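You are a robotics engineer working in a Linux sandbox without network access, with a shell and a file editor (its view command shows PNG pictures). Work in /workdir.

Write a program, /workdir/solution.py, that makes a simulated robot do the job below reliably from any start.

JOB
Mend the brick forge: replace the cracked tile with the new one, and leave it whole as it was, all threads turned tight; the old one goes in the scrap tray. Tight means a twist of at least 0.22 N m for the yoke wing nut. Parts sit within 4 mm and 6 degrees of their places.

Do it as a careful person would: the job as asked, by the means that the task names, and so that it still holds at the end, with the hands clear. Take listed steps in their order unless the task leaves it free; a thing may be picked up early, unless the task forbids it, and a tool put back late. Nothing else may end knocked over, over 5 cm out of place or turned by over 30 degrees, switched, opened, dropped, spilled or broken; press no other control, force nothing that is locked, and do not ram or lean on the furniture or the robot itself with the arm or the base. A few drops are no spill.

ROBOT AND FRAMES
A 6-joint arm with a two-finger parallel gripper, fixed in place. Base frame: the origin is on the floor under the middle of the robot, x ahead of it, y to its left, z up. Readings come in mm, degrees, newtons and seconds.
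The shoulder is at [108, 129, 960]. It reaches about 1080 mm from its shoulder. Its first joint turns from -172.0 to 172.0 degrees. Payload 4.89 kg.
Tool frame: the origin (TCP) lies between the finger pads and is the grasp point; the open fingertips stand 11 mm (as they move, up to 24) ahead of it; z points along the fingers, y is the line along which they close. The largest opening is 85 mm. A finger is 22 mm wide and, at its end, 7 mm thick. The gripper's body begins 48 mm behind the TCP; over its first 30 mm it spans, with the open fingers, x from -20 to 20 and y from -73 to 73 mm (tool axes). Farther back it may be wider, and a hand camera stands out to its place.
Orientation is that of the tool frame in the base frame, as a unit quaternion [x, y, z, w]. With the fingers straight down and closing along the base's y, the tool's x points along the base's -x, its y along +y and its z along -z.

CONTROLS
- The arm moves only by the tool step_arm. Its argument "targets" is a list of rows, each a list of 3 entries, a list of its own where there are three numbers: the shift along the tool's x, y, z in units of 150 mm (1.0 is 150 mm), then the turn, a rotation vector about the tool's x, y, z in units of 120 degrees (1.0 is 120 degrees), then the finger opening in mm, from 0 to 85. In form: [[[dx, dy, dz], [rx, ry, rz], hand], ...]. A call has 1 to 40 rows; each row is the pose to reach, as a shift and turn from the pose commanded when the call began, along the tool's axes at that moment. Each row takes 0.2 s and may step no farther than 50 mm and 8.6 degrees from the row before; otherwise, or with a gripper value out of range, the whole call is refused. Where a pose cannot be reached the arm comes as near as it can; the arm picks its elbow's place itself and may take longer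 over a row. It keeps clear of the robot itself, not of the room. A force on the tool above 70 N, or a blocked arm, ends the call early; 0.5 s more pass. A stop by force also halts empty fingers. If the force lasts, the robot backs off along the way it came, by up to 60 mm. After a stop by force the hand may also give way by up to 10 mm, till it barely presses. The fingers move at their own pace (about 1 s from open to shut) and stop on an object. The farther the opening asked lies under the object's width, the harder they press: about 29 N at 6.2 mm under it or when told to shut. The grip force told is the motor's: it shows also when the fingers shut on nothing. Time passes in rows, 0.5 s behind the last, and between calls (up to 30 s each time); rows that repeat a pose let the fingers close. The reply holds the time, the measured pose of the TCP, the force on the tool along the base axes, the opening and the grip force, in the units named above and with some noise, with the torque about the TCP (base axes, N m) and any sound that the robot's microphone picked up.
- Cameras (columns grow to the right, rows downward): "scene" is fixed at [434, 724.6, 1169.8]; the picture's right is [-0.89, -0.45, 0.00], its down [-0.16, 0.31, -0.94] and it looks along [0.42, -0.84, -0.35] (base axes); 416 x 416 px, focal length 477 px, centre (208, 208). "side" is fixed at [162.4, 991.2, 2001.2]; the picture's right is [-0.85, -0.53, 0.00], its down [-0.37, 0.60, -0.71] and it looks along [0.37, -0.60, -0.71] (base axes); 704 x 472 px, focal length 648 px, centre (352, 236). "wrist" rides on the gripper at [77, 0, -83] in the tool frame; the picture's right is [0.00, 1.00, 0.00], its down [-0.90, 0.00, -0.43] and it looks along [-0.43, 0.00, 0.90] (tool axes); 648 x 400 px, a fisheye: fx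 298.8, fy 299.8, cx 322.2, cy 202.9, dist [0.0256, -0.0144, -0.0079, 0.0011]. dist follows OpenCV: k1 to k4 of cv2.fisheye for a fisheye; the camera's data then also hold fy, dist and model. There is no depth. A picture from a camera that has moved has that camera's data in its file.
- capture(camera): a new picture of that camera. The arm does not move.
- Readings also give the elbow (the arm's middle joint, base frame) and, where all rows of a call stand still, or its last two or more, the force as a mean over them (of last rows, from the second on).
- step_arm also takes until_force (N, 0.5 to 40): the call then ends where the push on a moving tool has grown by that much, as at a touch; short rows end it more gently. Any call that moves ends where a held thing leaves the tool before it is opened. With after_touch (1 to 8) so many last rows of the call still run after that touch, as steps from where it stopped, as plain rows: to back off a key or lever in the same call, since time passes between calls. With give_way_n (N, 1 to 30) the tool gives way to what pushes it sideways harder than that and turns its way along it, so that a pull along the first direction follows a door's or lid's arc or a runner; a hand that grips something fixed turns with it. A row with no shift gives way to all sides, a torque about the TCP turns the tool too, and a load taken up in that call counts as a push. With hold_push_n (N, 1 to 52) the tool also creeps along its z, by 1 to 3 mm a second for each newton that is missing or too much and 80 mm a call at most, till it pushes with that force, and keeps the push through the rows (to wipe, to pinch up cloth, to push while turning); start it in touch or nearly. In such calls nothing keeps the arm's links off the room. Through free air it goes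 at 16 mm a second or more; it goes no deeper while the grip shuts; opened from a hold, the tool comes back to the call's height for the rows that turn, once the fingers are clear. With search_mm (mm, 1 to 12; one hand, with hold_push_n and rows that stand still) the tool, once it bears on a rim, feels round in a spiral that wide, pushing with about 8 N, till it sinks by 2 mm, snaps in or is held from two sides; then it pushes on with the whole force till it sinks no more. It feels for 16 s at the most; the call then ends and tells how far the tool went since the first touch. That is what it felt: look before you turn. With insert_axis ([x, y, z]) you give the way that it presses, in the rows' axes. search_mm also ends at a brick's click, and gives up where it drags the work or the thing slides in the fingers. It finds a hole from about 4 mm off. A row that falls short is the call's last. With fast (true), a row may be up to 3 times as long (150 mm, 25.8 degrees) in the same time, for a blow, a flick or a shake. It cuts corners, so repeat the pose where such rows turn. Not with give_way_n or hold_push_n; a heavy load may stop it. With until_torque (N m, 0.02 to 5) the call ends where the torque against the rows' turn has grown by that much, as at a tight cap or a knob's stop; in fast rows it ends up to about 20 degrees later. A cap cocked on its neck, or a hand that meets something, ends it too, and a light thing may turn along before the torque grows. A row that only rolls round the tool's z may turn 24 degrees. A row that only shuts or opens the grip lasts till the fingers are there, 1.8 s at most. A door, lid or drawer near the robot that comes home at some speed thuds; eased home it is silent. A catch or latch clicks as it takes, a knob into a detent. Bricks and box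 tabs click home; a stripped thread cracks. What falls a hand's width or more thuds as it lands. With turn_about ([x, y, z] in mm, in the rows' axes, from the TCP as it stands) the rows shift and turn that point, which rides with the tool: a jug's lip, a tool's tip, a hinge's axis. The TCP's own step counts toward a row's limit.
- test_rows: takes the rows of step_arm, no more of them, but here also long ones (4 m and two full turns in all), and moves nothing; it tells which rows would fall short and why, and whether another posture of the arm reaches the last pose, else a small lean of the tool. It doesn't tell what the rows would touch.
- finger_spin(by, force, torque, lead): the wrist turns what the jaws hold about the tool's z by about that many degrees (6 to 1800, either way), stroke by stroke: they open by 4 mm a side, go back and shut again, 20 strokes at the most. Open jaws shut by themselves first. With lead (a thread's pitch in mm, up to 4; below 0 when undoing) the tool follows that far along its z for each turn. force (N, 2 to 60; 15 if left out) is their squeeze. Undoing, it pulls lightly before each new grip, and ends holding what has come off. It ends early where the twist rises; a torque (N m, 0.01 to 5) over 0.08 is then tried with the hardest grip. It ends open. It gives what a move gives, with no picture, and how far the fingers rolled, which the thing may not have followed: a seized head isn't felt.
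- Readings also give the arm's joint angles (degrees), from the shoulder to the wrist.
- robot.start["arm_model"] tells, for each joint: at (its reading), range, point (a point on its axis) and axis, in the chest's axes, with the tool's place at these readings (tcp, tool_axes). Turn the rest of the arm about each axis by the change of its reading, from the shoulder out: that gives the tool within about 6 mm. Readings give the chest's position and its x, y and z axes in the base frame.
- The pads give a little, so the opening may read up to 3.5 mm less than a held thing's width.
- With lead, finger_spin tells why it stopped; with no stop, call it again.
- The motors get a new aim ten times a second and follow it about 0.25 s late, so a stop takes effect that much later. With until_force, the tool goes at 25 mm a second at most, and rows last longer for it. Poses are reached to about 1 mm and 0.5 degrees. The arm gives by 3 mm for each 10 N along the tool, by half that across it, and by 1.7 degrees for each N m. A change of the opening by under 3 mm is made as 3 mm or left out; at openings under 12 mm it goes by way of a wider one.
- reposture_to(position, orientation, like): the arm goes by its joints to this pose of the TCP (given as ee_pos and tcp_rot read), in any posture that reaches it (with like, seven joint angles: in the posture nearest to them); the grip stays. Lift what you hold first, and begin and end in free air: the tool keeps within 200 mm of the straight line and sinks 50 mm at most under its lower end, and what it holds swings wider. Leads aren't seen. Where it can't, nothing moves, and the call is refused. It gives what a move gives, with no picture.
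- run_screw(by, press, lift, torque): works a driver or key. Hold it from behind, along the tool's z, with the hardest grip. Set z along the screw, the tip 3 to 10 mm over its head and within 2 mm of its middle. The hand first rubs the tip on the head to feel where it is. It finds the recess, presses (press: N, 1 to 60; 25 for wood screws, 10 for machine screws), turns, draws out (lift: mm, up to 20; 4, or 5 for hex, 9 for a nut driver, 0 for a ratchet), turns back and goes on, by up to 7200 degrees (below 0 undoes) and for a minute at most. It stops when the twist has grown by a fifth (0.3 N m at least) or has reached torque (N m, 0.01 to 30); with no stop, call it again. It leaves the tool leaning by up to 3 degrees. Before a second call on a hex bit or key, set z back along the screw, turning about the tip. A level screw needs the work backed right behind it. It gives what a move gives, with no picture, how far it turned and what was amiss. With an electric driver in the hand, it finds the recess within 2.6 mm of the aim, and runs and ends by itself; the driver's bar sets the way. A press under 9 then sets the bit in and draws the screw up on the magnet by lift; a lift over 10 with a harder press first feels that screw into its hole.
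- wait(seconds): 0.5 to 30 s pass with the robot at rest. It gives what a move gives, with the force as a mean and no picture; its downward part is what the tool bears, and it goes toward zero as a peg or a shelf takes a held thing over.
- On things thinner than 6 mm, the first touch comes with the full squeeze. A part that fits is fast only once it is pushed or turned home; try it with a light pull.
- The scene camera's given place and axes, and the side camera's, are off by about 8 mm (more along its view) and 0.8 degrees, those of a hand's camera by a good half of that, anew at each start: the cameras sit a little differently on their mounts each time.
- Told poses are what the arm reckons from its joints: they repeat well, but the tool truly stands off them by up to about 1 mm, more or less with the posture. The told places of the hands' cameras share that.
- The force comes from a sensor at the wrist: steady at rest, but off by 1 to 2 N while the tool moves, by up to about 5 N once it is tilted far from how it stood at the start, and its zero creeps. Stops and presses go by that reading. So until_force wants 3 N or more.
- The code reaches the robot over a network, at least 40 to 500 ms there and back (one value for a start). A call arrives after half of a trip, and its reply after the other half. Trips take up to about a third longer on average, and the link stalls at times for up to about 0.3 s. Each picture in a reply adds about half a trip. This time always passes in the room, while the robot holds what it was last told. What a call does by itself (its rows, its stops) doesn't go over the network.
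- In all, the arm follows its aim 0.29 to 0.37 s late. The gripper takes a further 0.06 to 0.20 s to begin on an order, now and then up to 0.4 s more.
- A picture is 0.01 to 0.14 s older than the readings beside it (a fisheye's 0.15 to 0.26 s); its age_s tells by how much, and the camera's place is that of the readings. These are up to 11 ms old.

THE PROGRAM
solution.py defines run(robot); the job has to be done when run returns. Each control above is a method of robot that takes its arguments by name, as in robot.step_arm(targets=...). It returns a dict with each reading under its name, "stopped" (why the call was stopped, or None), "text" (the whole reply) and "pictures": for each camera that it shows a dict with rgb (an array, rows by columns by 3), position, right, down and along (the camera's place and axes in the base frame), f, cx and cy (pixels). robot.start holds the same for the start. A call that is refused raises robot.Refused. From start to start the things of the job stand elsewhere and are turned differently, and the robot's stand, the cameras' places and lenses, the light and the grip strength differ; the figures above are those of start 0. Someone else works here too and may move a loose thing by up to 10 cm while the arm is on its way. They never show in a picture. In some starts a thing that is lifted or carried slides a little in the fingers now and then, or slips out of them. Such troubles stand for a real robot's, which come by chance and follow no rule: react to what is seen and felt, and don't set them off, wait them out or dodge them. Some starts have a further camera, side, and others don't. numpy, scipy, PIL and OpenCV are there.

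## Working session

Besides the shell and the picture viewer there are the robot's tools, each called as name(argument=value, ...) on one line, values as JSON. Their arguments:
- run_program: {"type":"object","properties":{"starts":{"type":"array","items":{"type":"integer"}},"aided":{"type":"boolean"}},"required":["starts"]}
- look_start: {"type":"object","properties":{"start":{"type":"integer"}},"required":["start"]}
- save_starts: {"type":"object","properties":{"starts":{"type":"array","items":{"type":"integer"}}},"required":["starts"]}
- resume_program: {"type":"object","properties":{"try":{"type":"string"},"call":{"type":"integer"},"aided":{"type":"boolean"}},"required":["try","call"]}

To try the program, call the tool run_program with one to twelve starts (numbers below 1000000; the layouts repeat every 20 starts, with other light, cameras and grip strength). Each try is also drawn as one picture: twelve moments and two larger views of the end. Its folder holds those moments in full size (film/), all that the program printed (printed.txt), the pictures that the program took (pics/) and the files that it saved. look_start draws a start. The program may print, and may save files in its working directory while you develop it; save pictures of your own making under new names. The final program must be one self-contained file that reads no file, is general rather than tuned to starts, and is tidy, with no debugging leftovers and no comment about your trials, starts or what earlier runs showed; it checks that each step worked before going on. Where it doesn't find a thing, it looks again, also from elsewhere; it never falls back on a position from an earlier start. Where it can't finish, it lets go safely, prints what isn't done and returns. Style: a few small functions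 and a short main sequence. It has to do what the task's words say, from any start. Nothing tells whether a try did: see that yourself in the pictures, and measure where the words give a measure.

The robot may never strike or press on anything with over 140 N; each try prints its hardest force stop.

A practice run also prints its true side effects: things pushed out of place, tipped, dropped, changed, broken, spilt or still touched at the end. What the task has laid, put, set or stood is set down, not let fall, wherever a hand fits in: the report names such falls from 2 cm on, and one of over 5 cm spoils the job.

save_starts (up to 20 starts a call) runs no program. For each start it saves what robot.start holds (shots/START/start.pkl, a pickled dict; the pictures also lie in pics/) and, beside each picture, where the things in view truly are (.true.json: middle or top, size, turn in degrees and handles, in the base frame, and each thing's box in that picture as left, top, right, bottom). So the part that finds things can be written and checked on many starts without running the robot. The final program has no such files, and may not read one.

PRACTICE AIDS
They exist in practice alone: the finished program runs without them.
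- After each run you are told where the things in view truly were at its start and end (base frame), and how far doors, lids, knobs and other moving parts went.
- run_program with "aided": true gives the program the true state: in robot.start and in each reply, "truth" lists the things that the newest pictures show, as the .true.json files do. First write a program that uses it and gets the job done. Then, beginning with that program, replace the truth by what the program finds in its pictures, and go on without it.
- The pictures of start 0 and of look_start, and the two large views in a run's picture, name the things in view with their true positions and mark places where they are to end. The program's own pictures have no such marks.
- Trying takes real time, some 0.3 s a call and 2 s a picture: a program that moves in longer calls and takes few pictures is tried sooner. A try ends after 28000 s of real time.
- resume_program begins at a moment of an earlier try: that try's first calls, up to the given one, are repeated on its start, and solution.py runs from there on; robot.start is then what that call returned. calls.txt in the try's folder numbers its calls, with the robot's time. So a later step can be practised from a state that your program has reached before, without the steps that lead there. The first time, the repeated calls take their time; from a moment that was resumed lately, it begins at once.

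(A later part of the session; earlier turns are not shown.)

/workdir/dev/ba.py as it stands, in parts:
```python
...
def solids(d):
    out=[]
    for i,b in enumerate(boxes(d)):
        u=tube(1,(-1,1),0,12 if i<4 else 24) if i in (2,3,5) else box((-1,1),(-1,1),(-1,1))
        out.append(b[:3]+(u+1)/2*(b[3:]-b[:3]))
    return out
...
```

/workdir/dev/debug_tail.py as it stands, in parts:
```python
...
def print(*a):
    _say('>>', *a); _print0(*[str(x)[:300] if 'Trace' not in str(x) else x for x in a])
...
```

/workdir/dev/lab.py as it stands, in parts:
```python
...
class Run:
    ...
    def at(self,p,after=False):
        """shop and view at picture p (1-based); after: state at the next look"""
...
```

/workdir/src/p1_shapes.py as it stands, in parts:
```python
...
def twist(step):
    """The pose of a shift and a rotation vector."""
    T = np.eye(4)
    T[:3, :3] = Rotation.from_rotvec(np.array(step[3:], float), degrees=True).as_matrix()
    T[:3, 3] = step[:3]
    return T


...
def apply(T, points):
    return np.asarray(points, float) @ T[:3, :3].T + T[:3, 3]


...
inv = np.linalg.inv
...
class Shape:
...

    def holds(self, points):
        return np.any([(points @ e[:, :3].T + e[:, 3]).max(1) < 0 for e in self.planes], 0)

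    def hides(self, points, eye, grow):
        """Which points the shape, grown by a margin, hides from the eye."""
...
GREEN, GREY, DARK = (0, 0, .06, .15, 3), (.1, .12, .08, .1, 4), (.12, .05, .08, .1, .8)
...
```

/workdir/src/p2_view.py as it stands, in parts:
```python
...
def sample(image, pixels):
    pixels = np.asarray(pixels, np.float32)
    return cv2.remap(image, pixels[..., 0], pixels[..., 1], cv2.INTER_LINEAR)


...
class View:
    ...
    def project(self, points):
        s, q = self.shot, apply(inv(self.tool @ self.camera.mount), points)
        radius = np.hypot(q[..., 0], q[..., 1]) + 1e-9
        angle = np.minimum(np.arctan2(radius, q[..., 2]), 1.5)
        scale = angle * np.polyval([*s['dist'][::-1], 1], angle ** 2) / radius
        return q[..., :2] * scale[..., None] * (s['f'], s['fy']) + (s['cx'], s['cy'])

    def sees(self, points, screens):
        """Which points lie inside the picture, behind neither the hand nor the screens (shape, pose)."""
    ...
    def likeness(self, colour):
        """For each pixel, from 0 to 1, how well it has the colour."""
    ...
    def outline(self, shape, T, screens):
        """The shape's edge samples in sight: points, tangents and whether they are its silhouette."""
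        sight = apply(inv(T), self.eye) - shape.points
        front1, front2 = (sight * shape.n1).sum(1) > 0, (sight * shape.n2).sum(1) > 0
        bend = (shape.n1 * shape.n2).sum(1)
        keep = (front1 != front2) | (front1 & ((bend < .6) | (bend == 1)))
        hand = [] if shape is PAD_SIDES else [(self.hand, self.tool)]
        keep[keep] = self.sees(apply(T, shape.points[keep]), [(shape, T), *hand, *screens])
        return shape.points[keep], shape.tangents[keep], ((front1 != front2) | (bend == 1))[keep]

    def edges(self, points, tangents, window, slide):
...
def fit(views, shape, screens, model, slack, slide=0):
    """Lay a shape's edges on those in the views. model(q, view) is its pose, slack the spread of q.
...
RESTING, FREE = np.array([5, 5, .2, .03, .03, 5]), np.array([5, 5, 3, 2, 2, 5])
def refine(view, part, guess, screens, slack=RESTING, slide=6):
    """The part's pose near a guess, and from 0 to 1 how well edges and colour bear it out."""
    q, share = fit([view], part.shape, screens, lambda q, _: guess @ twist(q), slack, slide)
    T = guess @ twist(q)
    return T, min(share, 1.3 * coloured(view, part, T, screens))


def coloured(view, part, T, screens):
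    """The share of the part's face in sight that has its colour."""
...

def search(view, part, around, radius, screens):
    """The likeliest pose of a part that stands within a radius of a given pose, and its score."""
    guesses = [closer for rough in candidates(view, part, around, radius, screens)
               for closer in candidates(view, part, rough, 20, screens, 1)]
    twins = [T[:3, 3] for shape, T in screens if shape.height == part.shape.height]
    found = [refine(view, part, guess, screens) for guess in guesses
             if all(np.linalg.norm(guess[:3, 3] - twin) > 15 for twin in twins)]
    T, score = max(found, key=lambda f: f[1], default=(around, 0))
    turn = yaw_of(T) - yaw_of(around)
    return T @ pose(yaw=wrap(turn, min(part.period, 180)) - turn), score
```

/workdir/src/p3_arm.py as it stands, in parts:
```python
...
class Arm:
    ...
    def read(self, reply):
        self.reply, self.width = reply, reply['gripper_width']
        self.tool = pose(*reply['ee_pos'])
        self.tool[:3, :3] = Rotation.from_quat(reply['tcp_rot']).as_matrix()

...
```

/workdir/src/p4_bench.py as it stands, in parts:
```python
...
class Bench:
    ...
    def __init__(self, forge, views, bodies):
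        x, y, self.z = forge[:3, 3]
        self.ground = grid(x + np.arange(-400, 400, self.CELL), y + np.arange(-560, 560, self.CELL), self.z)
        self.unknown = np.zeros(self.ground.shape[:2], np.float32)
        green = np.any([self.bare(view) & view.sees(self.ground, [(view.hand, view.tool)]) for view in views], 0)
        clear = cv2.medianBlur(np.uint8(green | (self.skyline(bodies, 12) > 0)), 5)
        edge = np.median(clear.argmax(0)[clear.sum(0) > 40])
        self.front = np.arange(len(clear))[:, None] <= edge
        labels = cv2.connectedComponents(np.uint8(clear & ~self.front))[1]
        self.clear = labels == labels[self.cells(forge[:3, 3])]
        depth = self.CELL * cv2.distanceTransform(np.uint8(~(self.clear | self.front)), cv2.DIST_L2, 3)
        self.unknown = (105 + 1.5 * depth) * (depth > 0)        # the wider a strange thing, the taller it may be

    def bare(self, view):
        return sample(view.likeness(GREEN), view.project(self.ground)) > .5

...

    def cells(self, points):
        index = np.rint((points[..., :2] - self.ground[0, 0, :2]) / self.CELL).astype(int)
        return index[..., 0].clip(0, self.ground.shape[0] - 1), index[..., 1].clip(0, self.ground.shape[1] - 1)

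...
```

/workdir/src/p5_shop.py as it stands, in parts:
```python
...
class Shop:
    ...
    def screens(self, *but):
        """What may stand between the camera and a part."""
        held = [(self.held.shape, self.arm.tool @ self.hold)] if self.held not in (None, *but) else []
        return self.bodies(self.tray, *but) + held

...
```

View /tmp/a.png

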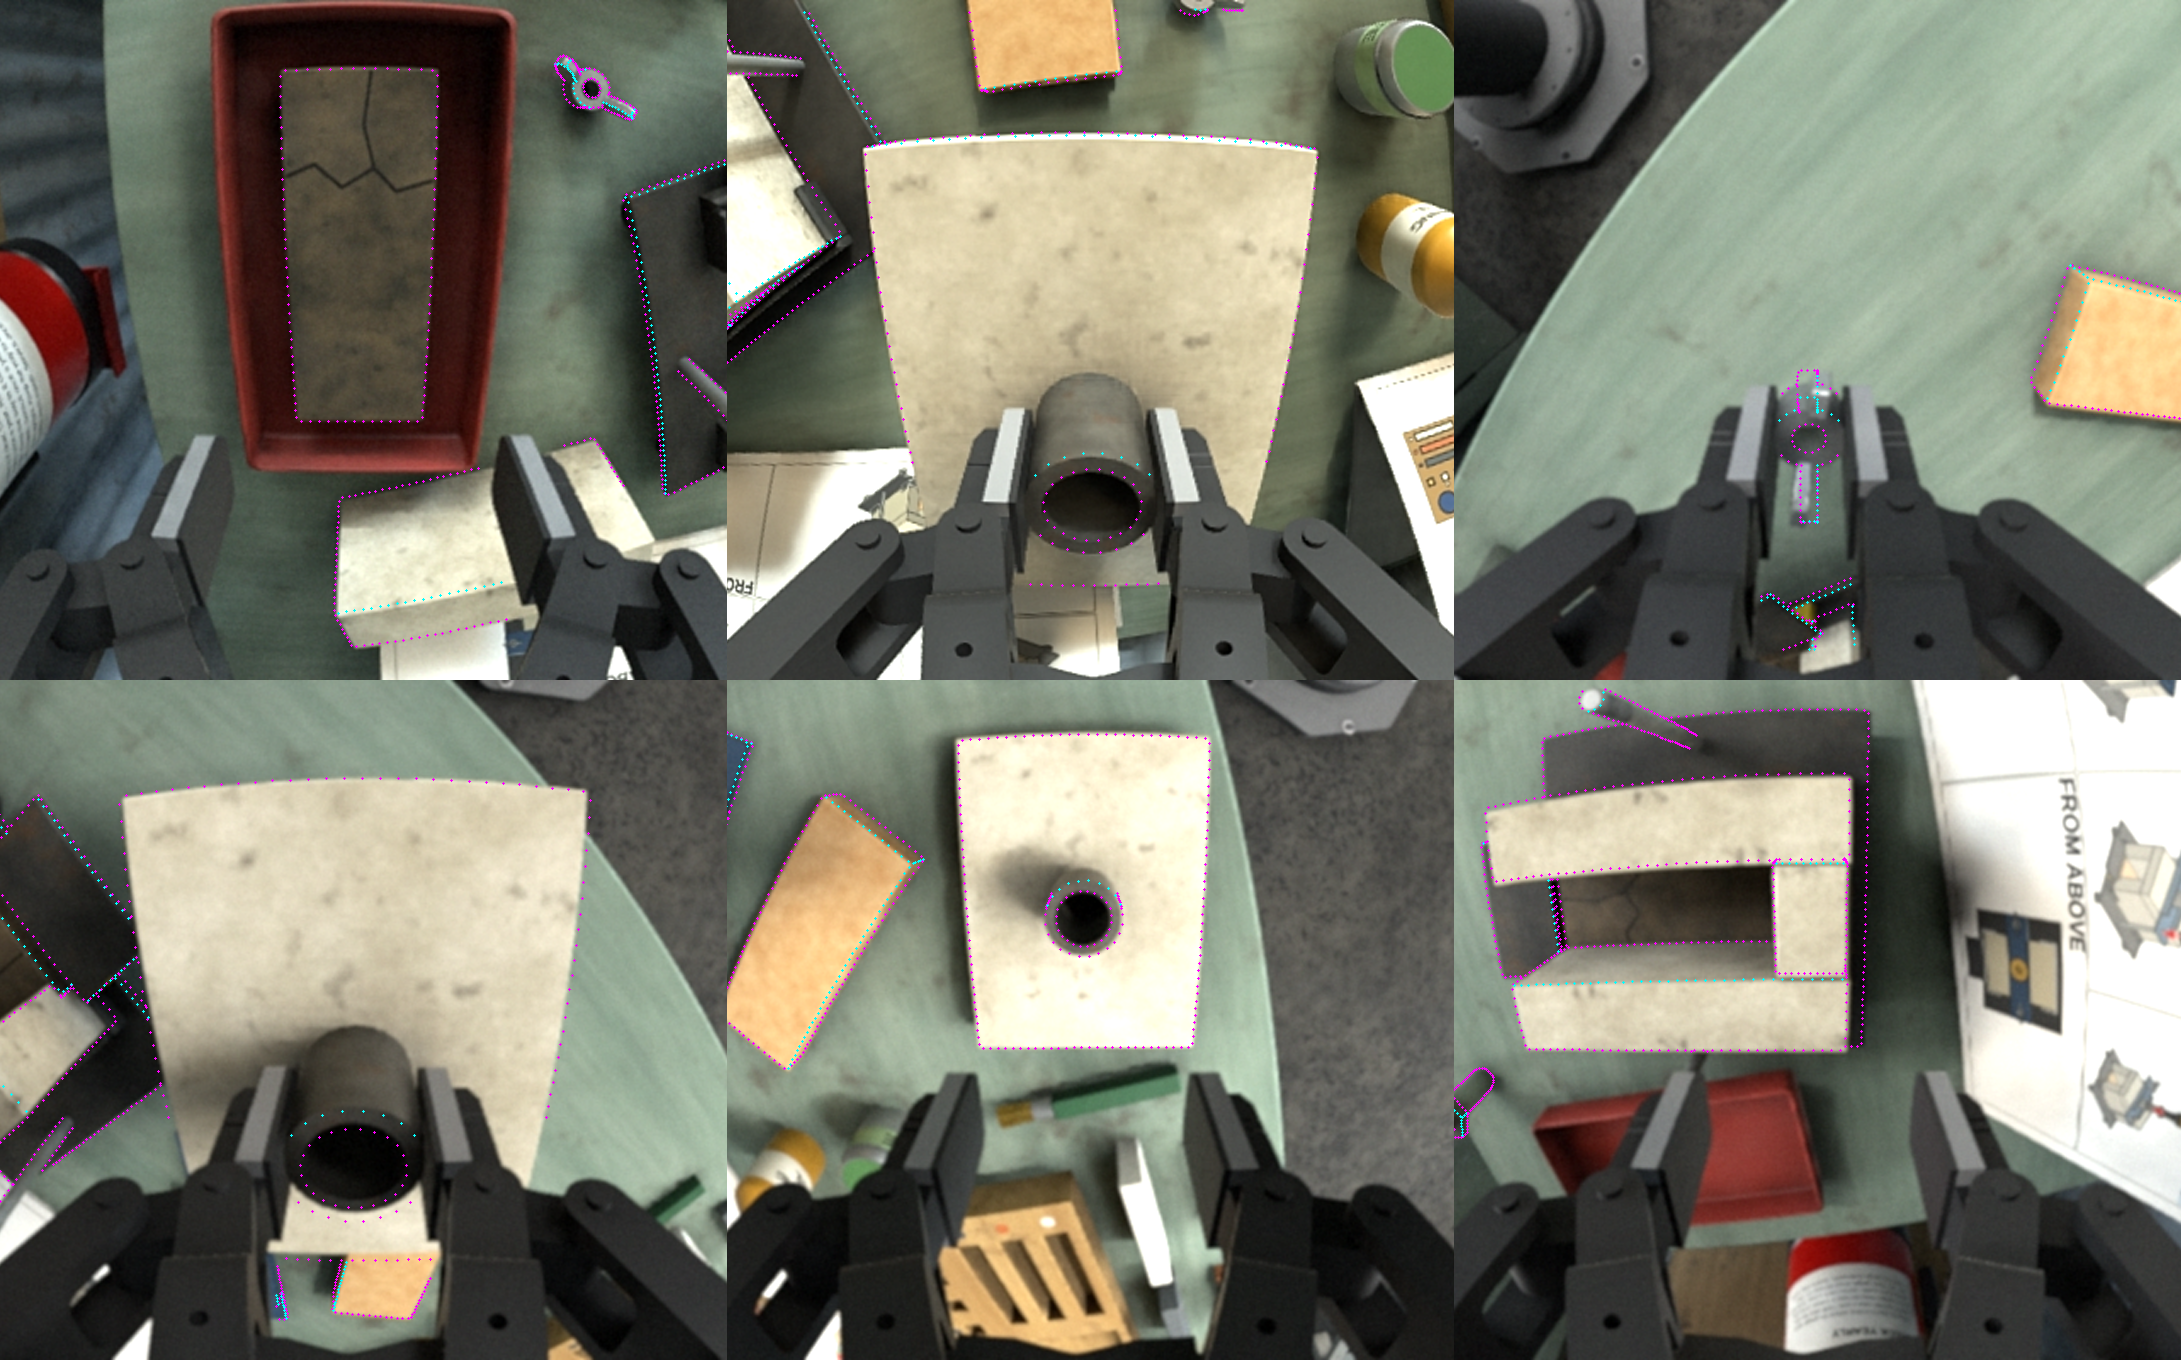

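```bash
cd /workdir; python3 - <<'EOF'
s=open('src/p1_shapes.py').read()
s=s.replace('''    def holds(self, points):
        return np.any([(points @ e[:, :3].T + e[:, 3]).max(1) < 0 for e in self.planes], 0)''','''    def holds(self, points, grow=0):
        return np.any([(points @ e[:, :3].T + e[:, 3]).max(1) < grow for e in self.planes], 0)''')
open('src/p1_shapes.py','w').write(s)

s=open('src/p2_view.py').read()
s=s.replace('''        return shape.points[keep], shape.tangents[keep], ((front1 != front2) | (bend == 1))[keep]
''','''        seams = [other.holds(apply(inv(S) @ T, shape.points[keep]), 2.5) for other, S in screens]
        return shape.points[keep], shape.tangents[keep], ((front1 != front2) | (bend == 1))[keep] & ~np.any(seams, 0)
''').replace("whether they are its silhouette.","whether they are its free silhouette.")
a=s.index("    twins = "); b=s.index("    T, score = max(found")
s=s[:a]+'''    found = [refine(view, part, guess, screens) for guess in guesses if not covered(part, guess, screens)]
'''+s[b:]
s=s.replace('''def search(view''','''def covered(part, T, screens):
    """Whether a part at a pose would be inside or under another."""
    solid = part.shape.solids[0]
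    inner = .75 * solid + .25 * solid.mean(0)
    inner[:, 2] = solid[:, 2].min() + 2
    return any(shape.hides(apply(inv(S) @ T, inner), np.array([0, 0, 1e4]), -1).any() for shape, S in screens)


def search(view''')
open('src/p2_view.py','w').write(s)

s=open('src/p4_bench.py').read()
a=s.index("    def bare("); b=s.index("    def cells(")
s=s[:a]+s[b:]
s=s.replace("green = np.any([self.bare(view) & view.sees(self.ground, [(view.hand, view.tool)]) for view in views], 0)",
"""green = np.any([(sample(view.likeness(GREEN), view.project(self.ground)) > .5)
                        & view.sees(self.ground, [(view.hand, view.tool)]) for view in views], 0)""")
open('src/p4_bench.py','w').write(s)
EOF
cd dev; cat > t19.py <<'EOF'
from lab import *
res={}
for name in sys.argv[1:]:
    r=Run(name); best={}
    for p,n,g,T,s in r.L['fits']:
        if p>6 and s>best.get((p,n),(.55,))[0]: best[p,n]=(s,T)
    for (p,n),(s,T) in best.items():
        if name.endswith('7') and p>45 or name.endswith('4') and p>44 or name.endswith('3') and p>61: continue
        shop,v=r.at(p); part=shop.P[n]; sc=shop.screens(part)
        solid=part.shape.solids[0]; top=solid[solid[:,2]==solid[:,2].max()]
        pts=apply(T,np.random.default_rng(0).dirichlet(np.full(len(top),2/len(top)),200)@top); pts=pts[v.sees(pts,[(part.shape,T),(v.hand,v.tool),*sc])]
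        if len(pts)<16: continue
        hue=v.hue-v.camera.tint; g=v.rgb[...,1]; bench=np.median(g[(np.linalg.norm(hue,axis=2)<.04)&(g>30)])
        px=v.project(pts)[None]; h=sample(np.float32(hue),px)[0]; b=sample(g,px)[0]/bench
        _,share=fit([v],part.shape,sc,lambda q,_:T@twist(q),RESTING,4)
        res.setdefault((n.replace('left ','').replace('right ',''),part.seated),[]).append([*np.median(h,0),*h.std(0),np.median(b),coloured(v,part,T,sc),share])
for k,a in sorted(res.items()):
    a=np.array(a); print(k,len(a),'r',np.percentile(a[:,0],[0,50,100]),'b',np.percentile(a[:,1],[0,50,100]),'sd',a[:,2:4].mean(0),'bri',np.percentile(a[:,4],[0,100]),'col',a[:,5].min().round(2),'share',np.percentile(a[:,6],[0,50]))
EOF
python3 t19.py 014_start4 014_start3 014_start0 014_start7
```

```text
('back brick', False) 3 r [0.14 0.15 0.15] b [-0.03 -0.02 -0.01] sd [0.01 0.01] bri [1.41 1.95] col 0.79 share [0.93 0.96]
('back brick', True) 4 r [0.15 0.15 0.16] b [-0.03 -0.03 -0.02] sd [0.01 0.01] bri [1.57 1.91] col 0.67 share [0.53 0.78]
('burner', False) 5 r [0.27 0.3  0.31] b [-0.71 -0.67 -0.64] sd [0.02 0.06] bri [0.47 0.68] col 0.96 share [0.81 0.86]
('burner', True) 4 r [0.28 0.29 0.3 ] b [-0.71 -0.68 -0.66] sd [0.02 0.06] bri [0.49 0.54] col 0.96 share [0.78 0.82]
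('cracked tile', False) 9 r [0.21 0.22 0.23] b [-0.1  -0.08 -0.08] sd [0.03 0.02] bri [0.6  0.73] col 0.43 share [1. 1.]
('cracked tile', True) 3 r [0.22 0.23 0.23] b [-0.11 -0.09 -0.09] sd [0.02 0.02] bri [0.71 0.78] col 0.5 share [0.99 1.  ]
('frame', False) 48 r [0.08 0.11 0.13] b [0.02 0.04 0.06] sd [0.03 0.04] bri [0.14 0.57] col 0.62 share [0.76 0.9 ]
('new tile', False) 4 r [0.3  0.32 0.35] b [-0.29 -0.25 -0.21] sd [0.03 0.03] bri [1.12 1.41] col 0.83 share [0.96 1.  ]
('new tile', True) 2 r [0.32 0.33 0.34] b [-0.26 -0.25 -0.24] sd [0.02 0.02] bri [1.51 1.61] col 0.94 share [1. 1.]
('roof', False) 4 r [0.14 0.15 0.15] b [-0.02 -0.01 -0.01] sd [0.01 0.01] bri [1.44 1.78] col 0.82 share [0.88 0.92]
('roof', True) 4 r [0.14 0.15 0.16] b [-0.03 -0.02 -0.  ] sd [0.01 0.01] bri [1.22 1.51] col 0.76 share [0.72 0.91]
('scrap tray', False) 5 r [0.83 0.94 1.01] b [-0.05 -0.02  0.01] sd [0.17 0.05] bri [0.11 0.28] col 0.59 share [0.88 0.93]
('wall', False) 10 r [0.15 0.15 0.16] b [-0.03 -0.01  0.01] sd [0.01 0.01] bri [1.54 1.88] col 0.69 share [0.98 1.  ]
('wall', True) 8 r [0.14 0.15 0.16] b [-0.02 -0.02  0.01] sd [0.01 0.01] bri [1.28 1.79] col 0.74 share [0.96 1.  ]
('wing nut', False) 12 r [0.07 0.08 0.09] b [0.09 0.1  0.12] sd [0.01 0.02] bri [0.52 0.85] col 0.72 share [0.63 0.87]
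('wing nut', True) 8 r [0.06 0.07 0.08] b [0.11 0.12 0.14] sd [0.01 0.02] bri [0.65 0.94] col 0.82 share [0.75 0.93]
('yoke', False) 6 r [-0.15 -0.13 -0.09] b [0.26 0.32 0.33] sd [0.06 0.11] bri [0.48 0.73] col 0.55 share [0.83 0.89]
('yoke', True) 4 r [-0.15 -0.14 -0.12] b [0.32 0.33 0.33] sd [0.08 0.05] bri [0.48 0.51] col 0.86 share [0.84 0.89]
```

```bash
cd /workdir; ls; wc -l src/*; cat build.sh; cat src/p1*
```

```text
__pycache__
build.sh
dev
lst.py
pics
runs
shots
solution.py
src
start0
  180 src/p1_shapes.py
  203 src/p2_view.py
   88 src/p3_arm.py
   64 src/p4_bench.py
  122 src/p5_shop.py
  333 src/p6_job.py
  990 total
#!/bin/bash
# build.sh [clean]: join the sources into solution.py
cd /workdir; cat src/p[0-9]*.py > solution.py
[ "$1" = clean ] || cat dev/debug_tail.py >> solution.py
python3 -m py_compile solution.py && python3 -m pyflakes solution.py 2>/dev/null; wc -l solution.py
"""Mend the brick forge: strip it down, swap the cracked tile and build it up again."""
from functools import cache

import cv2
import numpy as np
from scipy.spatial import ConvexHull
from scipy.spatial.transform import Rotation


# ---------------------------------------------------------------- poses (4 x 4, mm and degrees)

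def pose(x=0., y=0., z=0., yaw=0.):
    return twist([x, y, z, 0, 0, yaw])


def twist(step):
    """The pose of a shift and a rotation vector."""
    T = np.eye(4)
    T[:3, :3] = Rotation.from_rotvec(np.array(step[3:], float), degrees=True).as_matrix()
    T[:3, 3] = step[:3]
    return T


def untwist(T):
    return np.r_[T[:3, 3], Rotation.from_matrix(T[:3, :3]).as_rotvec(degrees=True)]


def apply(T, points):
    return np.asarray(points, float) @ T[:3, :3].T + T[:3, 3]


def raised(T, height):
    return pose(z=height) @ T


def yaw_of(T):
    return np.degrees(np.arctan2(T[1, 0] - T[0, 1], T[0, 0] + T[1, 1]))


def tilt_of(T):
    return np.degrees(np.arccos(np.clip(T[2, 2], -1, 1)))


def level(T, z=None):
    return pose(*T[:2, 3], T[2, 3] if z is None else z, yaw_of(T))


def gap(a, b):
    return np.linalg.norm(a[:2, 3] - b[:2, 3])


def wrap(angle, period=360):
    return (angle + period / 2) % period - period / 2


inv = np.linalg.inv
DOWN = np.diag([-1., 1., -1., 1.])      # fingers down, closing along y, camera towards -x


# ---------------------------------------------------------------- shapes of the parts

def box(xs, ys, zs):
    return np.array([[x, y, z] for x in xs for y in ys for z in zs], float)


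def ring(radius, z, y=0., sides=24):
    a = np.arange(sides) * 2 * np.pi / sides
    return np.c_[radius * np.cos(a), y + radius * np.sin(a), np.full(sides, z)]


def tube(radius, zs, y=0., sides=24):
    return np.vstack([ring(radius, z, y, sides) for z in zs])


class Shape:
    """Convex solids and drawn rims, sampled along their edges."""

    def __init__(self, solids, rims=(), spacing=4.):
        self.solids, self.rims = solids, rims
        hulls = [ConvexHull(s) for s in solids]
        self.planes = [np.unique(h.equations.round(6), axis=0) for h in hulls]
        edges = [(*h.points[np.delete(h.simplices[i], k)], h.equations[i, :3], h.equations[j, :3])
                 for h in hulls for (i, k), j in np.ndenumerate(h.neighbors)
                 if i < j and h.equations[i, :3] @ h.equations[j, :3] < .9999]
        edges += [(a, b, (0, 0, 1), (0, 0, 1)) for rim in rims for a, b in zip(rim, np.roll(rim, 1, 0))]
        rows = []
        for a, b, n1, n2 in edges:
            length = np.linalg.norm(b - a)
            count = max(1, round(length / spacing))
            rows += [(a + (b - a) * (k + .5) / count, (b - a) / length, n1, n2) for k in range(count)]
        p, _, n1, n2 = np.moveaxis(np.array(rows), 1, 0)
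        seam = self.holds(p + .3 * n1 - .1 * n2) | self.holds(p + .3 * n2 - .1 * n1)
        self.points, self.tangents, self.n1, self.n2 = np.moveaxis(np.array(rows)[~seam], 1, 0)
        self.corners = np.vstack(solids)
        self.radius = np.hypot(*self.corners[:, :2].T).max()
        self.height = self.corners[:, 2].max()

    def holds(self, points, grow=0):
        return np.any([(points @ e[:, :3].T + e[:, 3]).max(1) < grow for e in self.planes], 0)

    def hides(self, points, eye, grow):
        """Which points the shape, grown by a margin, hides from the eye."""
        hidden = np.zeros(len(points), bool)
        for e in self.planes:
            speed = (eye - points) @ e[:, :3].T + 1e-9
            cross = -(points @ e[:, :3].T + e[:, 3] - grow) / speed
            hidden |= np.where(speed < 0, cross, 0).max(1) < np.where(speed > 0, cross, 1).min(1)
        return hidden


def fingertip(opening):
    """How far the fingertips stand ahead of the TCP."""
    return np.sqrt(57.1 ** 2 - (opening / 2 - 4.9) ** 2) - 32


@cache
def hand_shape(opening, whole=True):
    """The gripper in the tool frame; the whole hand includes the wrist and the camera."""
    half, tip = opening / 2, fingertip(opening)
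    pad = box((-11, 11), (half, half + 7), (tip - 38, tip))
    finger = np.vstack([box((-8, 8), (half + 1, half + 11), [tip - 5]),
                        box((-14, 14), (half + 1, half + 16), [tip - 32])])
    links = np.vstack([box((-14, 14), (half + 3, half + 16), [tip - 32]), box((-14, 14), [half + 33], [tip - 43]),
                       box((-20, 20), (half + 3, half + 14), [tip - 55]), box((-20, 20), (12, 70), [-80])])
    solids = [s * (1, side, 1) for s in (pad, finger, links) for side in (-1, 1)]
    solids.append(box((-30, 30), (-45, 45), (-90, -62)))
    if whole:
        solids += [tube(45, (-150, -75), sides=12), box((35, 100), (-25, 25), (-110, -66))]
    return Shape(solids, spacing=12)


PAD_SIDES = Shape([box((10.9, 11), (43.9 * s, 49 * s), (-27.1, 7.1)) for s in (-1, 1)], spacing=2)
WING = np.array([[x, y, z] for x in (-2, 2)
                 for y, z in [(7, 1), (14.5, 7), (19.5, 15), (19.5, 20), (17, 22), (12, 18), (7, 12)]])
TILE = Shape([box((-75, 75), (-29, 29), (0, 20))])
NUT = Shape([tube(8.5, (0, 12)), WING, WING * (1, -1, 1)], [ring(4.1, 12, sides=16)], spacing=1.5)
BACK = Shape([box((-14, 14), (-22, 22), (0, 58))], spacing=2.5)
ROOF = Shape([box((-75, 75), (-55, 55), (0, 24)), tube(15.3, (24, 60.4))], [ring(11, 60.4)])
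TRAY = Shape([box((-98.5, 98.5), (-53.5, 53.5), (0, 30))])
YOKE = Shape([box((-22.8, 22.8), (-95, 95), (0, 5)), *[box((20 * s, 22.8 * s), (-55, 55), (0, 18)) for s in (-1, 1)]],
             [ring(5.5, 5, -80, 12), ring(5.5, 5, 80, 12), ring(16.5, 5)])
FRAME = Shape([box((-89.4, 89.4), (-94.7, 94.7), (21.3, 25.8)), box((-124.4, -81.3), (-40, 40), (42.5, 44.7)),
               tube(4, (25.8, 155.4), -80, 12), tube(4, (25.8, 155.4), 80, 12)])
BURNER = Shape([tube(20, (140, 142)), np.vstack([ring(10, 104), tube(21, (124, 140))]), tube(18.3, (52, 60), sides=6),
                np.vstack([ring(8.5, 0), tube(10, (4, 104))]), tube(3.8, (142, 162.5), sides=6)], spacing=3)


def wall_shape(side):
    return Shape([box((-75, 75), (-16, 16), (21.5, 80)), box((-75, 75), (-9 * side, 16 * side), (0, 21.5))])


# Log ratios red/green and blue/green beyond the bench's, their tolerance, and the range of relative brightness.
GREEN, GREY, DARK = (0, 0, .06, .15, 3), (.1, .12, .08, .1, 4), (.12, .05, .08, .1, .8)
CREAM, TAN, BROWN = (.13, .02, .07, .6, 4), (.31, -.24, .12, .6, 4), (.33, -.14, .12, .15, 1)
BLUE, RED, BRASS = (-.15, .33, .16, .1, 2), (.95, -.04, .35, .05, 2), (.31, -.7, .25, .2, 3)


class Part:
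    """A thing of the job. Its origin is the middle of its foot; its first solid bears its colour."""

    def __init__(self, name, shape, colour, seat=None, entry=0, grip=None, width=0, opening=0, period=180):
        self.name, self.shape, self.colour, self.period = name, shape, colour, period
        self.seat, self.entry = seat, entry                  # its pose in the forge; how deep it goes in
        self.grip = None if grip is None else grip @ DOWN    # the tool's pose in its own frame
        self.width, self.opening = width, opening            # of the fingers, holding it and before
        self.pose = self.spot = None                         # where it is; its spot on the bench
        self.seated = False


def forge_parts():
    """The loose parts in building order. The forge's x runs from its mouth to its back."""
    return [Part('cracked tile', TILE, BROWN, pose(0, 0, 26), 20, pose(z=25), 58, 68),
            Part('left wall', wall_shape(1), CREAM, pose(0, 39.7, 26), 20, pose(-30, 0, 76), 32, 46, 360),
            Part('right wall', wall_shape(-1), CREAM, pose(0, -39.7, 26), 20, pose(-30, 0, 76), 32, 46, 360),
            Part('back brick', BACK, CREAM, pose(60.5, 0, 46), 60, pose(0, 0, 58, 90), 28, 44),
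            Part('roof', ROOF, CREAM, pose(0, 0, 106), 0, pose(z=56), 30, 50),
            Part('yoke', YOKE, BLUE, pose(0, 0, 130), 36, pose(0, 0, 25, 90), 46, 62),
            Part('left wing nut', NUT, GREY, pose(0, 80, 135), 21, pose(0, 0, 26, 90), 16.5, 32),
            Part('right wing nut', NUT, GREY, pose(0, -80, 135), 21, pose(0, 0, 26, 90), 16.5, 32),
            Part('burner', BURNER, BRASS, pose(0, 0, 114), 52, pose(z=131), 42, 70, 6)]
```

```bash
cd /workdir; cat src/p2*
```

```text
# ---------------------------------------------------------------- pictures

def sample(image, pixels):
    pixels = np.asarray(pixels, np.float32)
    return cv2.remap(image, pixels[..., 0], pixels[..., 1], cv2.INTER_LINEAR)


def grid(xs, ys, z):
    return np.stack([*np.meshgrid(xs, ys, indexing='ij'), np.full((len(xs), len(ys)), z)], -1)


def grown(image, cells):
    return cv2.dilate(image, cv2.getStructuringElement(cv2.MORPH_ELLIPSE, (2 * cells + 1,) * 2))


class Camera:
    """The wrist camera's pose on the tool, and the bench's hue in its pictures."""

    def __init__(self, shot, tool):
        told = np.eye(4)
        told[:3, :3] = Rotation.from_matrix(np.c_[shot['right'], shot['down'], shot['along']]).as_matrix()
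        told[:3, 3] = shot['position']
        self.mount = inv(tool) @ told
        self.tint = None

    def nudged(self, step):
        mount = twist([0, 0, 0, *step[3:]]) @ self.mount
        mount[:3, 3] = self.mount[:3, 3] + step[:3]
        return mount

    def balance(self, view):
        """Take the commonest green in a view for the bench's."""
        hues = view.hue[(view.rgb[..., 1] > 60) & (view.hue.sum(2) < -.1)]
        counts, reds, blues = np.histogram2d(*hues.T, bins=60, range=[(-.4, .2)] * 2)
        i, j = np.unravel_index(cv2.GaussianBlur(counts, (0, 0), 1.5).argmax(), counts.shape)
        self.tint = np.array([reds[i], blues[j]]) + .005


class View:
    """One picture of the wrist camera, with the pose of the tool that took it."""

    def __init__(self, camera, shot, tool, opening):
        self.camera, self.shot, self.tool = camera, shot, tool
        self.hand = hand_shape(round(np.clip(opening, 0, 85)), False)
        self.rgb = cv2.GaussianBlur(np.asarray(shot['rgb'], np.float32), (0, 0), .6)
        logs = np.log(cv2.GaussianBlur(self.rgb, (0, 0), 1) + 4)
        self.hue = logs[..., ::2] - logs[..., 1:2]
        self.tones = np.dstack([self.rgb, self.rgb @ np.float32([-1.5, 3, -1.5])])      # grey on green stands out

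    @property
    def eye(self):
        return apply(self.tool, self.camera.mount[:3, 3])

    def project(self, points):
        s, q = self.shot, apply(inv(self.tool @ self.camera.mount), points)
        radius = np.hypot(q[..., 0], q[..., 1]) + 1e-9
        angle = np.minimum(np.arctan2(radius, q[..., 2]), 1.5)
        scale = angle * np.polyval([*s['dist'][::-1], 1], angle ** 2) / radius
        return q[..., :2] * scale[..., None] * (s['f'], s['fy']) + (s['cx'], s['cy'])

    def sees(self, points, screens):
        """Which points lie inside the picture, behind neither the hand nor the screens (shape, pose)."""
        half = np.array(self.rgb.shape[1::-1]) / 2
        off = self.project(points) - half
        seen = (abs(off[..., 1]) < half[1] - 5) & (np.hypot(off[..., 0], off[..., 1]) < half[0] - 6)
        for shape, T in screens:
            grow = 1.5 if shape is self.hand else -.25
            seen[seen] = ~shape.hides(apply(inv(T), points[seen]), apply(inv(T), self.eye), grow)
        return seen

    def likeness(self, colour):
        """For each pixel, from 0 to 1, how well it has the colour."""
        red, blue, tolerance, darkest, brightest = colour
        hue, green = self.hue - self.camera.tint, self.rgb[..., 1]
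        bench = green[(np.linalg.norm(hue, axis=2) < .04) & (green > 30)]
        brightness = green / (np.median(bench) if len(bench) > 2000 else 100)
        miss = np.linalg.norm(hue - (red, blue), axis=2) / tolerance
        return np.float32(((brightness > darkest) & (brightness < brightest)) / (1 + miss ** 4))

    def outline(self, shape, T, screens):
        """The shape's edge samples in sight: points, tangents and whether they are its free silhouette."""
        sight = apply(inv(T), self.eye) - shape.points
        front1, front2 = (sight * shape.n1).sum(1) > 0, (sight * shape.n2).sum(1) > 0
        bend = (shape.n1 * shape.n2).sum(1)
        keep = (front1 != front2) | (front1 & ((bend < .6) | (bend == 1)))
        hand = [] if shape is PAD_SIDES else [(self.hand, self.tool)]
        keep[keep] = self.sees(apply(T, shape.points[keep]), [(shape, T), *hand, *screens])
        seams = [other.holds(apply(inv(S) @ T, shape.points[keep]), 2.5) for other, S in screens]
        return shape.points[keep], shape.tangents[keep], ((front1 != front2) | (bend == 1))[keep] & ~np.any(seams, 0)

    def edges(self, points, tangents, window, slide):
        """The picture's edge near each sample: pixel, normal, miss and contrast. All may slide together."""
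        pixels = self.project(points)
        along = self.project(points + tangents) - pixels
        along /= np.linalg.norm(along, axis=1, keepdims=True) + 1e-9
        normal, each = along[:, ::-1] * (1, -1), np.arange(len(points))
        steps = np.arange(-2 * window - slide - 1.5, 2 * window + slide + 1.6, .5)
        line = pixels[:, None] + normal[:, None] * steps[:, None]
        colours = sum(sample(self.tones, line + k * along[:, None]) for k in (-1, 0, 1)) / 3
        slope = np.linalg.norm(colours[:, 2:] - colours[:, :-2], axis=2) / np.sqrt(colours[:, 1:-1, :3].mean(2) + 10)
        low, mid, high, steps = slope[:, :-2], slope[:, 1:-1], slope[:, 2:], steps[2:-2]
        shifts = np.mgrid[-slide:slide + 1, -slide:slide + 1].reshape(2, -1)
        shifts = shifts[:, np.hypot(*shifts) <= slide]
        gains = cv2.GaussianBlur(np.minimum(mid, 1.5), (9, 1), 0)
        gains = gains[each[:, None], np.rint(2 * (normal @ shifts - steps[0])).astype(int)].sum(0)
        centre = normal @ shifts[:, (gains * (1 - .1 * np.hypot(*shifts) / (slide + 1))).argmax()]
        peaks = np.where((mid >= low) & (mid >= high), mid, 0)
        best = each, (peaks * np.exp(-.5 * ((steps - centre[:, None]) / window) ** 2)).argmax(1)
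        shift = steps[best[1]] + .25 * np.clip((high - low) / (2 * mid - low - high + 1e-6), -1, 1)[best]
        return pixels + normal * shift[:, None], normal, shift - centre, peaks[best]


def fit(views, shape, screens, model, slack, slide=0):
    """Lay a shape's edges on those in the views. model(q, view) is its pose, slack the spread of q.

    Returns q and the share of the silhouette that lies on an edge."""
    q, share = np.zeros(len(slack)), 0
    for window, reach in [(4, slide), (3, slide // 2), (2, slide // 4), (1.5, 0), (1, 0), (1, 0)][0 if slide else 2:]:
        matches, hits = [], []
        for view in views:
            T = model(q, view)
            points, tangents, silhouette = view.outline(shape, T, screens)
            if silhouette.sum() >= 12:
                pixels, normal, miss, contrast = view.edges(apply(T, points), tangents @ T[:3, :3].T, window, reach)
                weight = np.minimum(contrast / 1.2, 1) / np.hypot(1, 2 * miss / window) * 15 / np.sqrt(len(miss) + 20)
                matches.append((view, points, pixels, normal * weight[:, None]))
                hits += list(((abs(miss) < 1) & (contrast > .45))[silhouette])
        if not matches:
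            return q, 0

        def misses(q):
            return np.concatenate([q / slack] + [((view.project(apply(model(q, view), points)) - pixels) * pull).sum(1)
                                                 for view, points, pixels, pull in matches])
        now = misses(q)
        slopes = np.transpose([misses(q + step) - now for step in 1e-3 * np.eye(len(q))]) / 1e-3
        q, share = q - np.linalg.lstsq(slopes, now, rcond=None)[0], np.mean(hits)
    return q, share


RESTING, FREE = np.array([5, 5, .2, .03, .03, 5]), np.array([5, 5, 3, 2, 2, 5])


def refine(view, part, guess, screens, slack=RESTING, slide=6):
    """The part's pose near a guess, and from 0 to 1 how well edges and colour bear it out."""
    q, share = fit([view], part.shape, screens, lambda q, _: guess @ twist(q), slack, slide)
    T = guess @ twist(q)
    return T, min(share, 1.3 * coloured(view, part, T, screens))


def coloured(view, part, T, screens):
    """The share of the part's face in sight that has its colour."""
    solid = part.shape.solids[0]
    top = solid[solid[:, 2] == solid[:, 2].max()]
    inner = np.random.default_rng(0).dirichlet(np.full(len(top), 2 / len(top)), 200) @ top
    points = apply(T, inner)
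    points = points[view.sees(points, [(part.shape, T), (view.hand, view.tool), *screens])]
    return sample(view.likeness(part.colour), view.project(points)[None]).mean() if len(points) > 15 else 1


def candidates(view, part, around, radius, screens, count=3):
    """Poses at the height of a given one, and within a radius of it, where a patch has the part's colour and form."""
    solid, cell = part.shape.solids[0], 2.5 if part.shape.radius > 40 else 1.25
    solids = [solid] if part.shape is not NUT else part.shape.solids
    top, pad = around[2, 3] + solid[:, 2].max(), int((part.shape.radius + 30) / cell)
    steps = cell * np.arange(-pad - int(radius / cell), pad + int(radius / cell) + 1)
    plane = grid(around[0, 3] + steps, around[1, 3] + steps, top)
    picture = 2 * sample(view.likeness(part.colour), view.project(plane)) - 1
    picture[~view.sees(plane, [(view.hand, view.tool), *screens])] = 0
    yaws, scores = yaw_of(around) + np.arange(0, min(part.period, 180), 6), []
    for yaw in yaws:
        patch = np.zeros((2 * pad + 1,) * 2, np.uint8)
        for corners in solids:
            rays = apply(pose(*around[:3, 3], yaw), corners) - view.eye
            spots = (view.eye + rays * (top - view.eye[2]) / rays[:, 2:] - around[:3, 3])[:, 1::-1] / cell + pad
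            cv2.fillConvexPoly(patch, cv2.convexHull(np.int32(np.rint(spots))), 1)
        border = grown(patch, 4) - patch
        scores.append(cv2.matchTemplate(picture, np.float32(patch / patch.sum() - border / border.sum()), cv2.TM_CCORR))
    best, turn, found = np.max(scores, 0), np.argmax(scores, 0), []
    while len(found) < count and best.max() > .5:
        i, j = np.unravel_index(best.argmax(), best.shape)
        found.append(pose(*plane[i + pad, j + pad, :2], around[2, 3], yaws[turn[i, j]]))
        cv2.circle(best, (int(j), int(i)), 10, 0, -1)
    return found


def covered(part, T, screens):
    """Whether a part at a pose would be inside or under another."""
    solid = part.shape.solids[0]
    inner = .75 * solid + .25 * solid.mean(0)
    inner[:, 2] = solid[:, 2].min() + 2
    return any(shape.hides(apply(inv(S) @ T, inner), np.array([0, 0, 1e4]), -1).any() for shape, S in screens)


def search(view, part, around, radius, screens):
    """The likeliest pose of a part that stands within a radius of a given pose, and its score."""
    guesses = [closer for rough in candidates(view, part, around, radius, screens)
               for closer in candidates(view, part, rough, 20, screens, 1)]
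    found = [refine(view, part, guess, screens) for guess in guesses if not covered(part, guess, screens)]
    T, score = max(found, key=lambda f: f[1], default=(around, 0))
    turn = yaw_of(T) - yaw_of(around)
    return T @ pose(yaw=wrap(turn, min(part.period, 180)) - turn), score
```

```bash
cd /workdir; cat src/p3* src/p4*
```

```text
# ---------------------------------------------------------------- the arm

class Trouble(Exception):
    """The job cannot go on."""


class Setback(Trouble):
    """A step went wrong and may be tried again."""


STILL = None                            # a step in which the arm stands
AXIS = np.array([60., 0.])              # where the first joint's axis stands


def overreach(T, shifts=np.zeros(2)):
    """How far a pose of the tool, shifted sideways, lies beyond the arm's reach."""
    wrist = apply(T, (0, 0, -242))
    reach = np.hypot(np.sqrt(817 ** 2 - (wrist[2] - 960) ** 2) + 100, 127)
    return np.linalg.norm(wrist[:2] + shifts - AXIS, axis=-1) - reach


def reachable(T):
    """The same place, with the tool leaning outward as far as the arm needs to reach it."""
    x, y = (T[:2, 3] - AXIS) / np.linalg.norm(T[:2, 3] - AXIS)
    lean = np.degrees(np.arcsin(np.clip((overreach(T) + 6) / 242, 0, .5)))
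    return twist([*T[:3, 3], y * lean, -x * lean, 0]) @ pose(*-T[:3, 3]) @ T


def bearing(T):
    """The tool's yaw at this place with the last joint in the middle of its range."""
    x, y = T[:2, 3] - AXIS
    return np.degrees(np.arctan2(y, x) - np.arcsin(127 / np.hypot(x, y)))


def heading(T):
    return yaw_of(T @ DOWN)


def between(a, b, pace, roll):
    """Poses of the tool from a to b, never turning through the back."""
    ends = [np.r_[T[:3, 3], heading(T), untwist(pose(yaw=-heading(T)) @ T @ DOWN)[3:]] for T in (a, b)]
    change = ends[1] - ends[0]
    shift, lean = np.linalg.norm(change[:3]), np.linalg.norm(change[4:])
    count = int(np.ceil(max(shift / pace, (abs(change[3]) + lean) / (roll if shift + lean < 1e-4 else 8), 1) - 1e-6))
    return [pose(*v[:4]) @ twist([0, 0, 0, *v[4:]]) @ DOWN for v in np.linspace(*ends, count + 1)[1:]]


class Arm:
    def __init__(self, robot):
        self.robot, self.opening = robot, 85
        self.read(robot.start)
        self.aim = self.tool
        self.camera = Camera(robot.start['pictures']['wrist'], self.tool)

    def read(self, reply):
        self.reply, self.width = reply, reply['gripper_width']
        self.tool = pose(*reply['ee_pos'])
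        self.tool[:3, :3] = Rotation.from_quat(reply['tcp_rot']).as_matrix()

    def move(self, *steps, pace=42, roll=22.5, **stops):
        """Go through poses, finger openings and stills. False if the arm was stopped."""
        rows, here = [], self.aim
        for step in steps:
            if isinstance(step, np.ndarray):
                rows += [(T, self.opening) for T in between(here, reachable(step), pace, roll)]
                here = rows[-1][0]
            else:
                self.opening = self.opening if step is STILL else step
                rows.append((here, self.opening))
        return all(self.send(rows[k:k + 40], **stops) for k in range(0, len(rows), 40))

    def send(self, rows, **stops):
        targets, last = [], np.zeros(3)
        for T, opening in rows:
            shift, turn = np.split(untwist(inv(self.aim) @ T), 2)
            last = turn * (1 - 360 / np.linalg.norm(turn)) if np.linalg.norm(turn - last) > 180 else turn
            targets.append([list(shift / 150), list(last / 120), float(opening)])
        self.read(self.robot.step_arm(targets=targets, **stops))
        done = not self.reply['stopped'] and 'out of reach' not in self.reply['text']
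        self.aim = rows[-1][0] if done and 'hold_push_n' not in stops else self.tool
        return done

    def look(self):
        shot = self.robot.capture(camera='wrist')['pictures']['wrist']
        self.aim = self.aim @ twist(.3 * untwist(inv(self.aim) @ self.tool))
        return View(self.camera, shot, self.tool, self.width)


# ---------------------------------------------------------------- room on the bench

class Bench:
    """A map of the bench top round the forge."""
    CELL = 4

    def __init__(self, forge, views, bodies):
        x, y, self.z = forge[:3, 3]
        self.ground = grid(x + np.arange(-400, 400, self.CELL), y + np.arange(-560, 560, self.CELL), self.z)
        self.unknown = np.zeros(self.ground.shape[:2], np.float32)
        green = np.any([(sample(view.likeness(GREEN), view.project(self.ground)) > .5)
                        & view.sees(self.ground, [(view.hand, view.tool)]) for view in views], 0)
        clear = cv2.medianBlur(np.uint8(green | (self.skyline(bodies, 12) > 0)), 5)
        edge = np.median(clear.argmax(0)[clear.sum(0) > 40])
        self.front = np.arange(len(clear))[:, None] <= edge
        labels = cv2.connectedComponents(np.uint8(clear & ~self.front))[1]
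        self.clear = labels == labels[self.cells(forge[:3, 3])]
        depth = self.CELL * cv2.distanceTransform(np.uint8(~(self.clear | self.front)), cv2.DIST_L2, 3)
        self.unknown = (105 + 1.5 * depth) * (depth > 0)        # the wider a strange thing, the taller it may be

    def cells(self, points):
        index = np.rint((points[..., :2] - self.ground[0, 0, :2]) / self.CELL).astype(int)
        return index[..., 0].clip(0, self.ground.shape[0] - 1), index[..., 1].clip(0, self.ground.shape[1] - 1)

    def skyline(self, bodies, margin):
        """For each cell the height of what stands within a margin: bodies (shape, pose) and unknown things."""
        tops = self.unknown.copy()
        for corners in sorted((apply(T, s) for shape, T in bodies for s in shape.solids), key=lambda c: c[:, 2].max()):
            outline = cv2.convexHull(np.int32(np.c_[self.cells(corners)[::-1]]))
            cv2.fillConvexPoly(tops, outline, corners[:, 2].max() - self.z)
        return grown(tops, round(margin / self.CELL))

    def safe_height(self, points, poses, bodies):
        """The least height of the tool at which points that ride with it clear everything along the poses."""
        tops = self.z + self.skyline(bodies, 12)
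        return max((tops[self.cells(apply(T, points))] - points @ T[2, :3]).max() for T in poses) + 18

    def spot(self, part, bodies, hands, near, margin):
        """The free pose for a part nearest to a place, with room for its hand and for other hands (points)."""
        taken = (self.skyline(bodies, margin) > 0) | (grown(np.uint8(self.front | ~self.clear), 3) > 0)
        taken |= np.linalg.norm(self.ground - self.ground.mean((0, 1)), axis=2) > 470
        tops = self.skyline(bodies, 8)
        tops[tops == 0] = -np.inf
        ceiling = np.full(tops.shape, 1e4, np.float32)
        np.minimum.at(ceiling, self.cells(hands), hands[:, 2])
        ceiling = -grown(-ceiling, 3)
        body = np.vstack([part.shape.points[k::11] * (f, f, 1) for k, f in enumerate((1, 1, 1, .7, .4, .1))])
        hand = apply(part.grip, hand_shape(part.opening).points[::2])
        found = []
        for yaw in np.arange(-90, 91, 15):
            T = pose(0, 0, self.z, yaw - heading(part.grip))
            places = self.ground[::2, ::2][~taken[::2, ::2]] * (1, 1, 0)
            places = places[overreach(raised(T @ part.grip, 90), places[:, :2]) < -15]
            for points in apply(T, part.shape.corners), apply(T, body):
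                cells = self.cells(places[:, None] + points)
                places = places[~(taken[cells] | (ceiling[cells] < points[:, 2] + 8)).any(1)]
            points = apply(T, hand)
            places = places[(self.z + tops[self.cells(places[:, None] + points)] < points[:, 2] - 8).all(1)]
            found += [(np.hypot(x - near[0], y - near[1]) + abs(yaw) / 4, x, y, yaw) for x, y, _ in places]
        if found:
            _, x, y, yaw = min(found)
            return pose(x, y, self.z, yaw - heading(part.grip))
```

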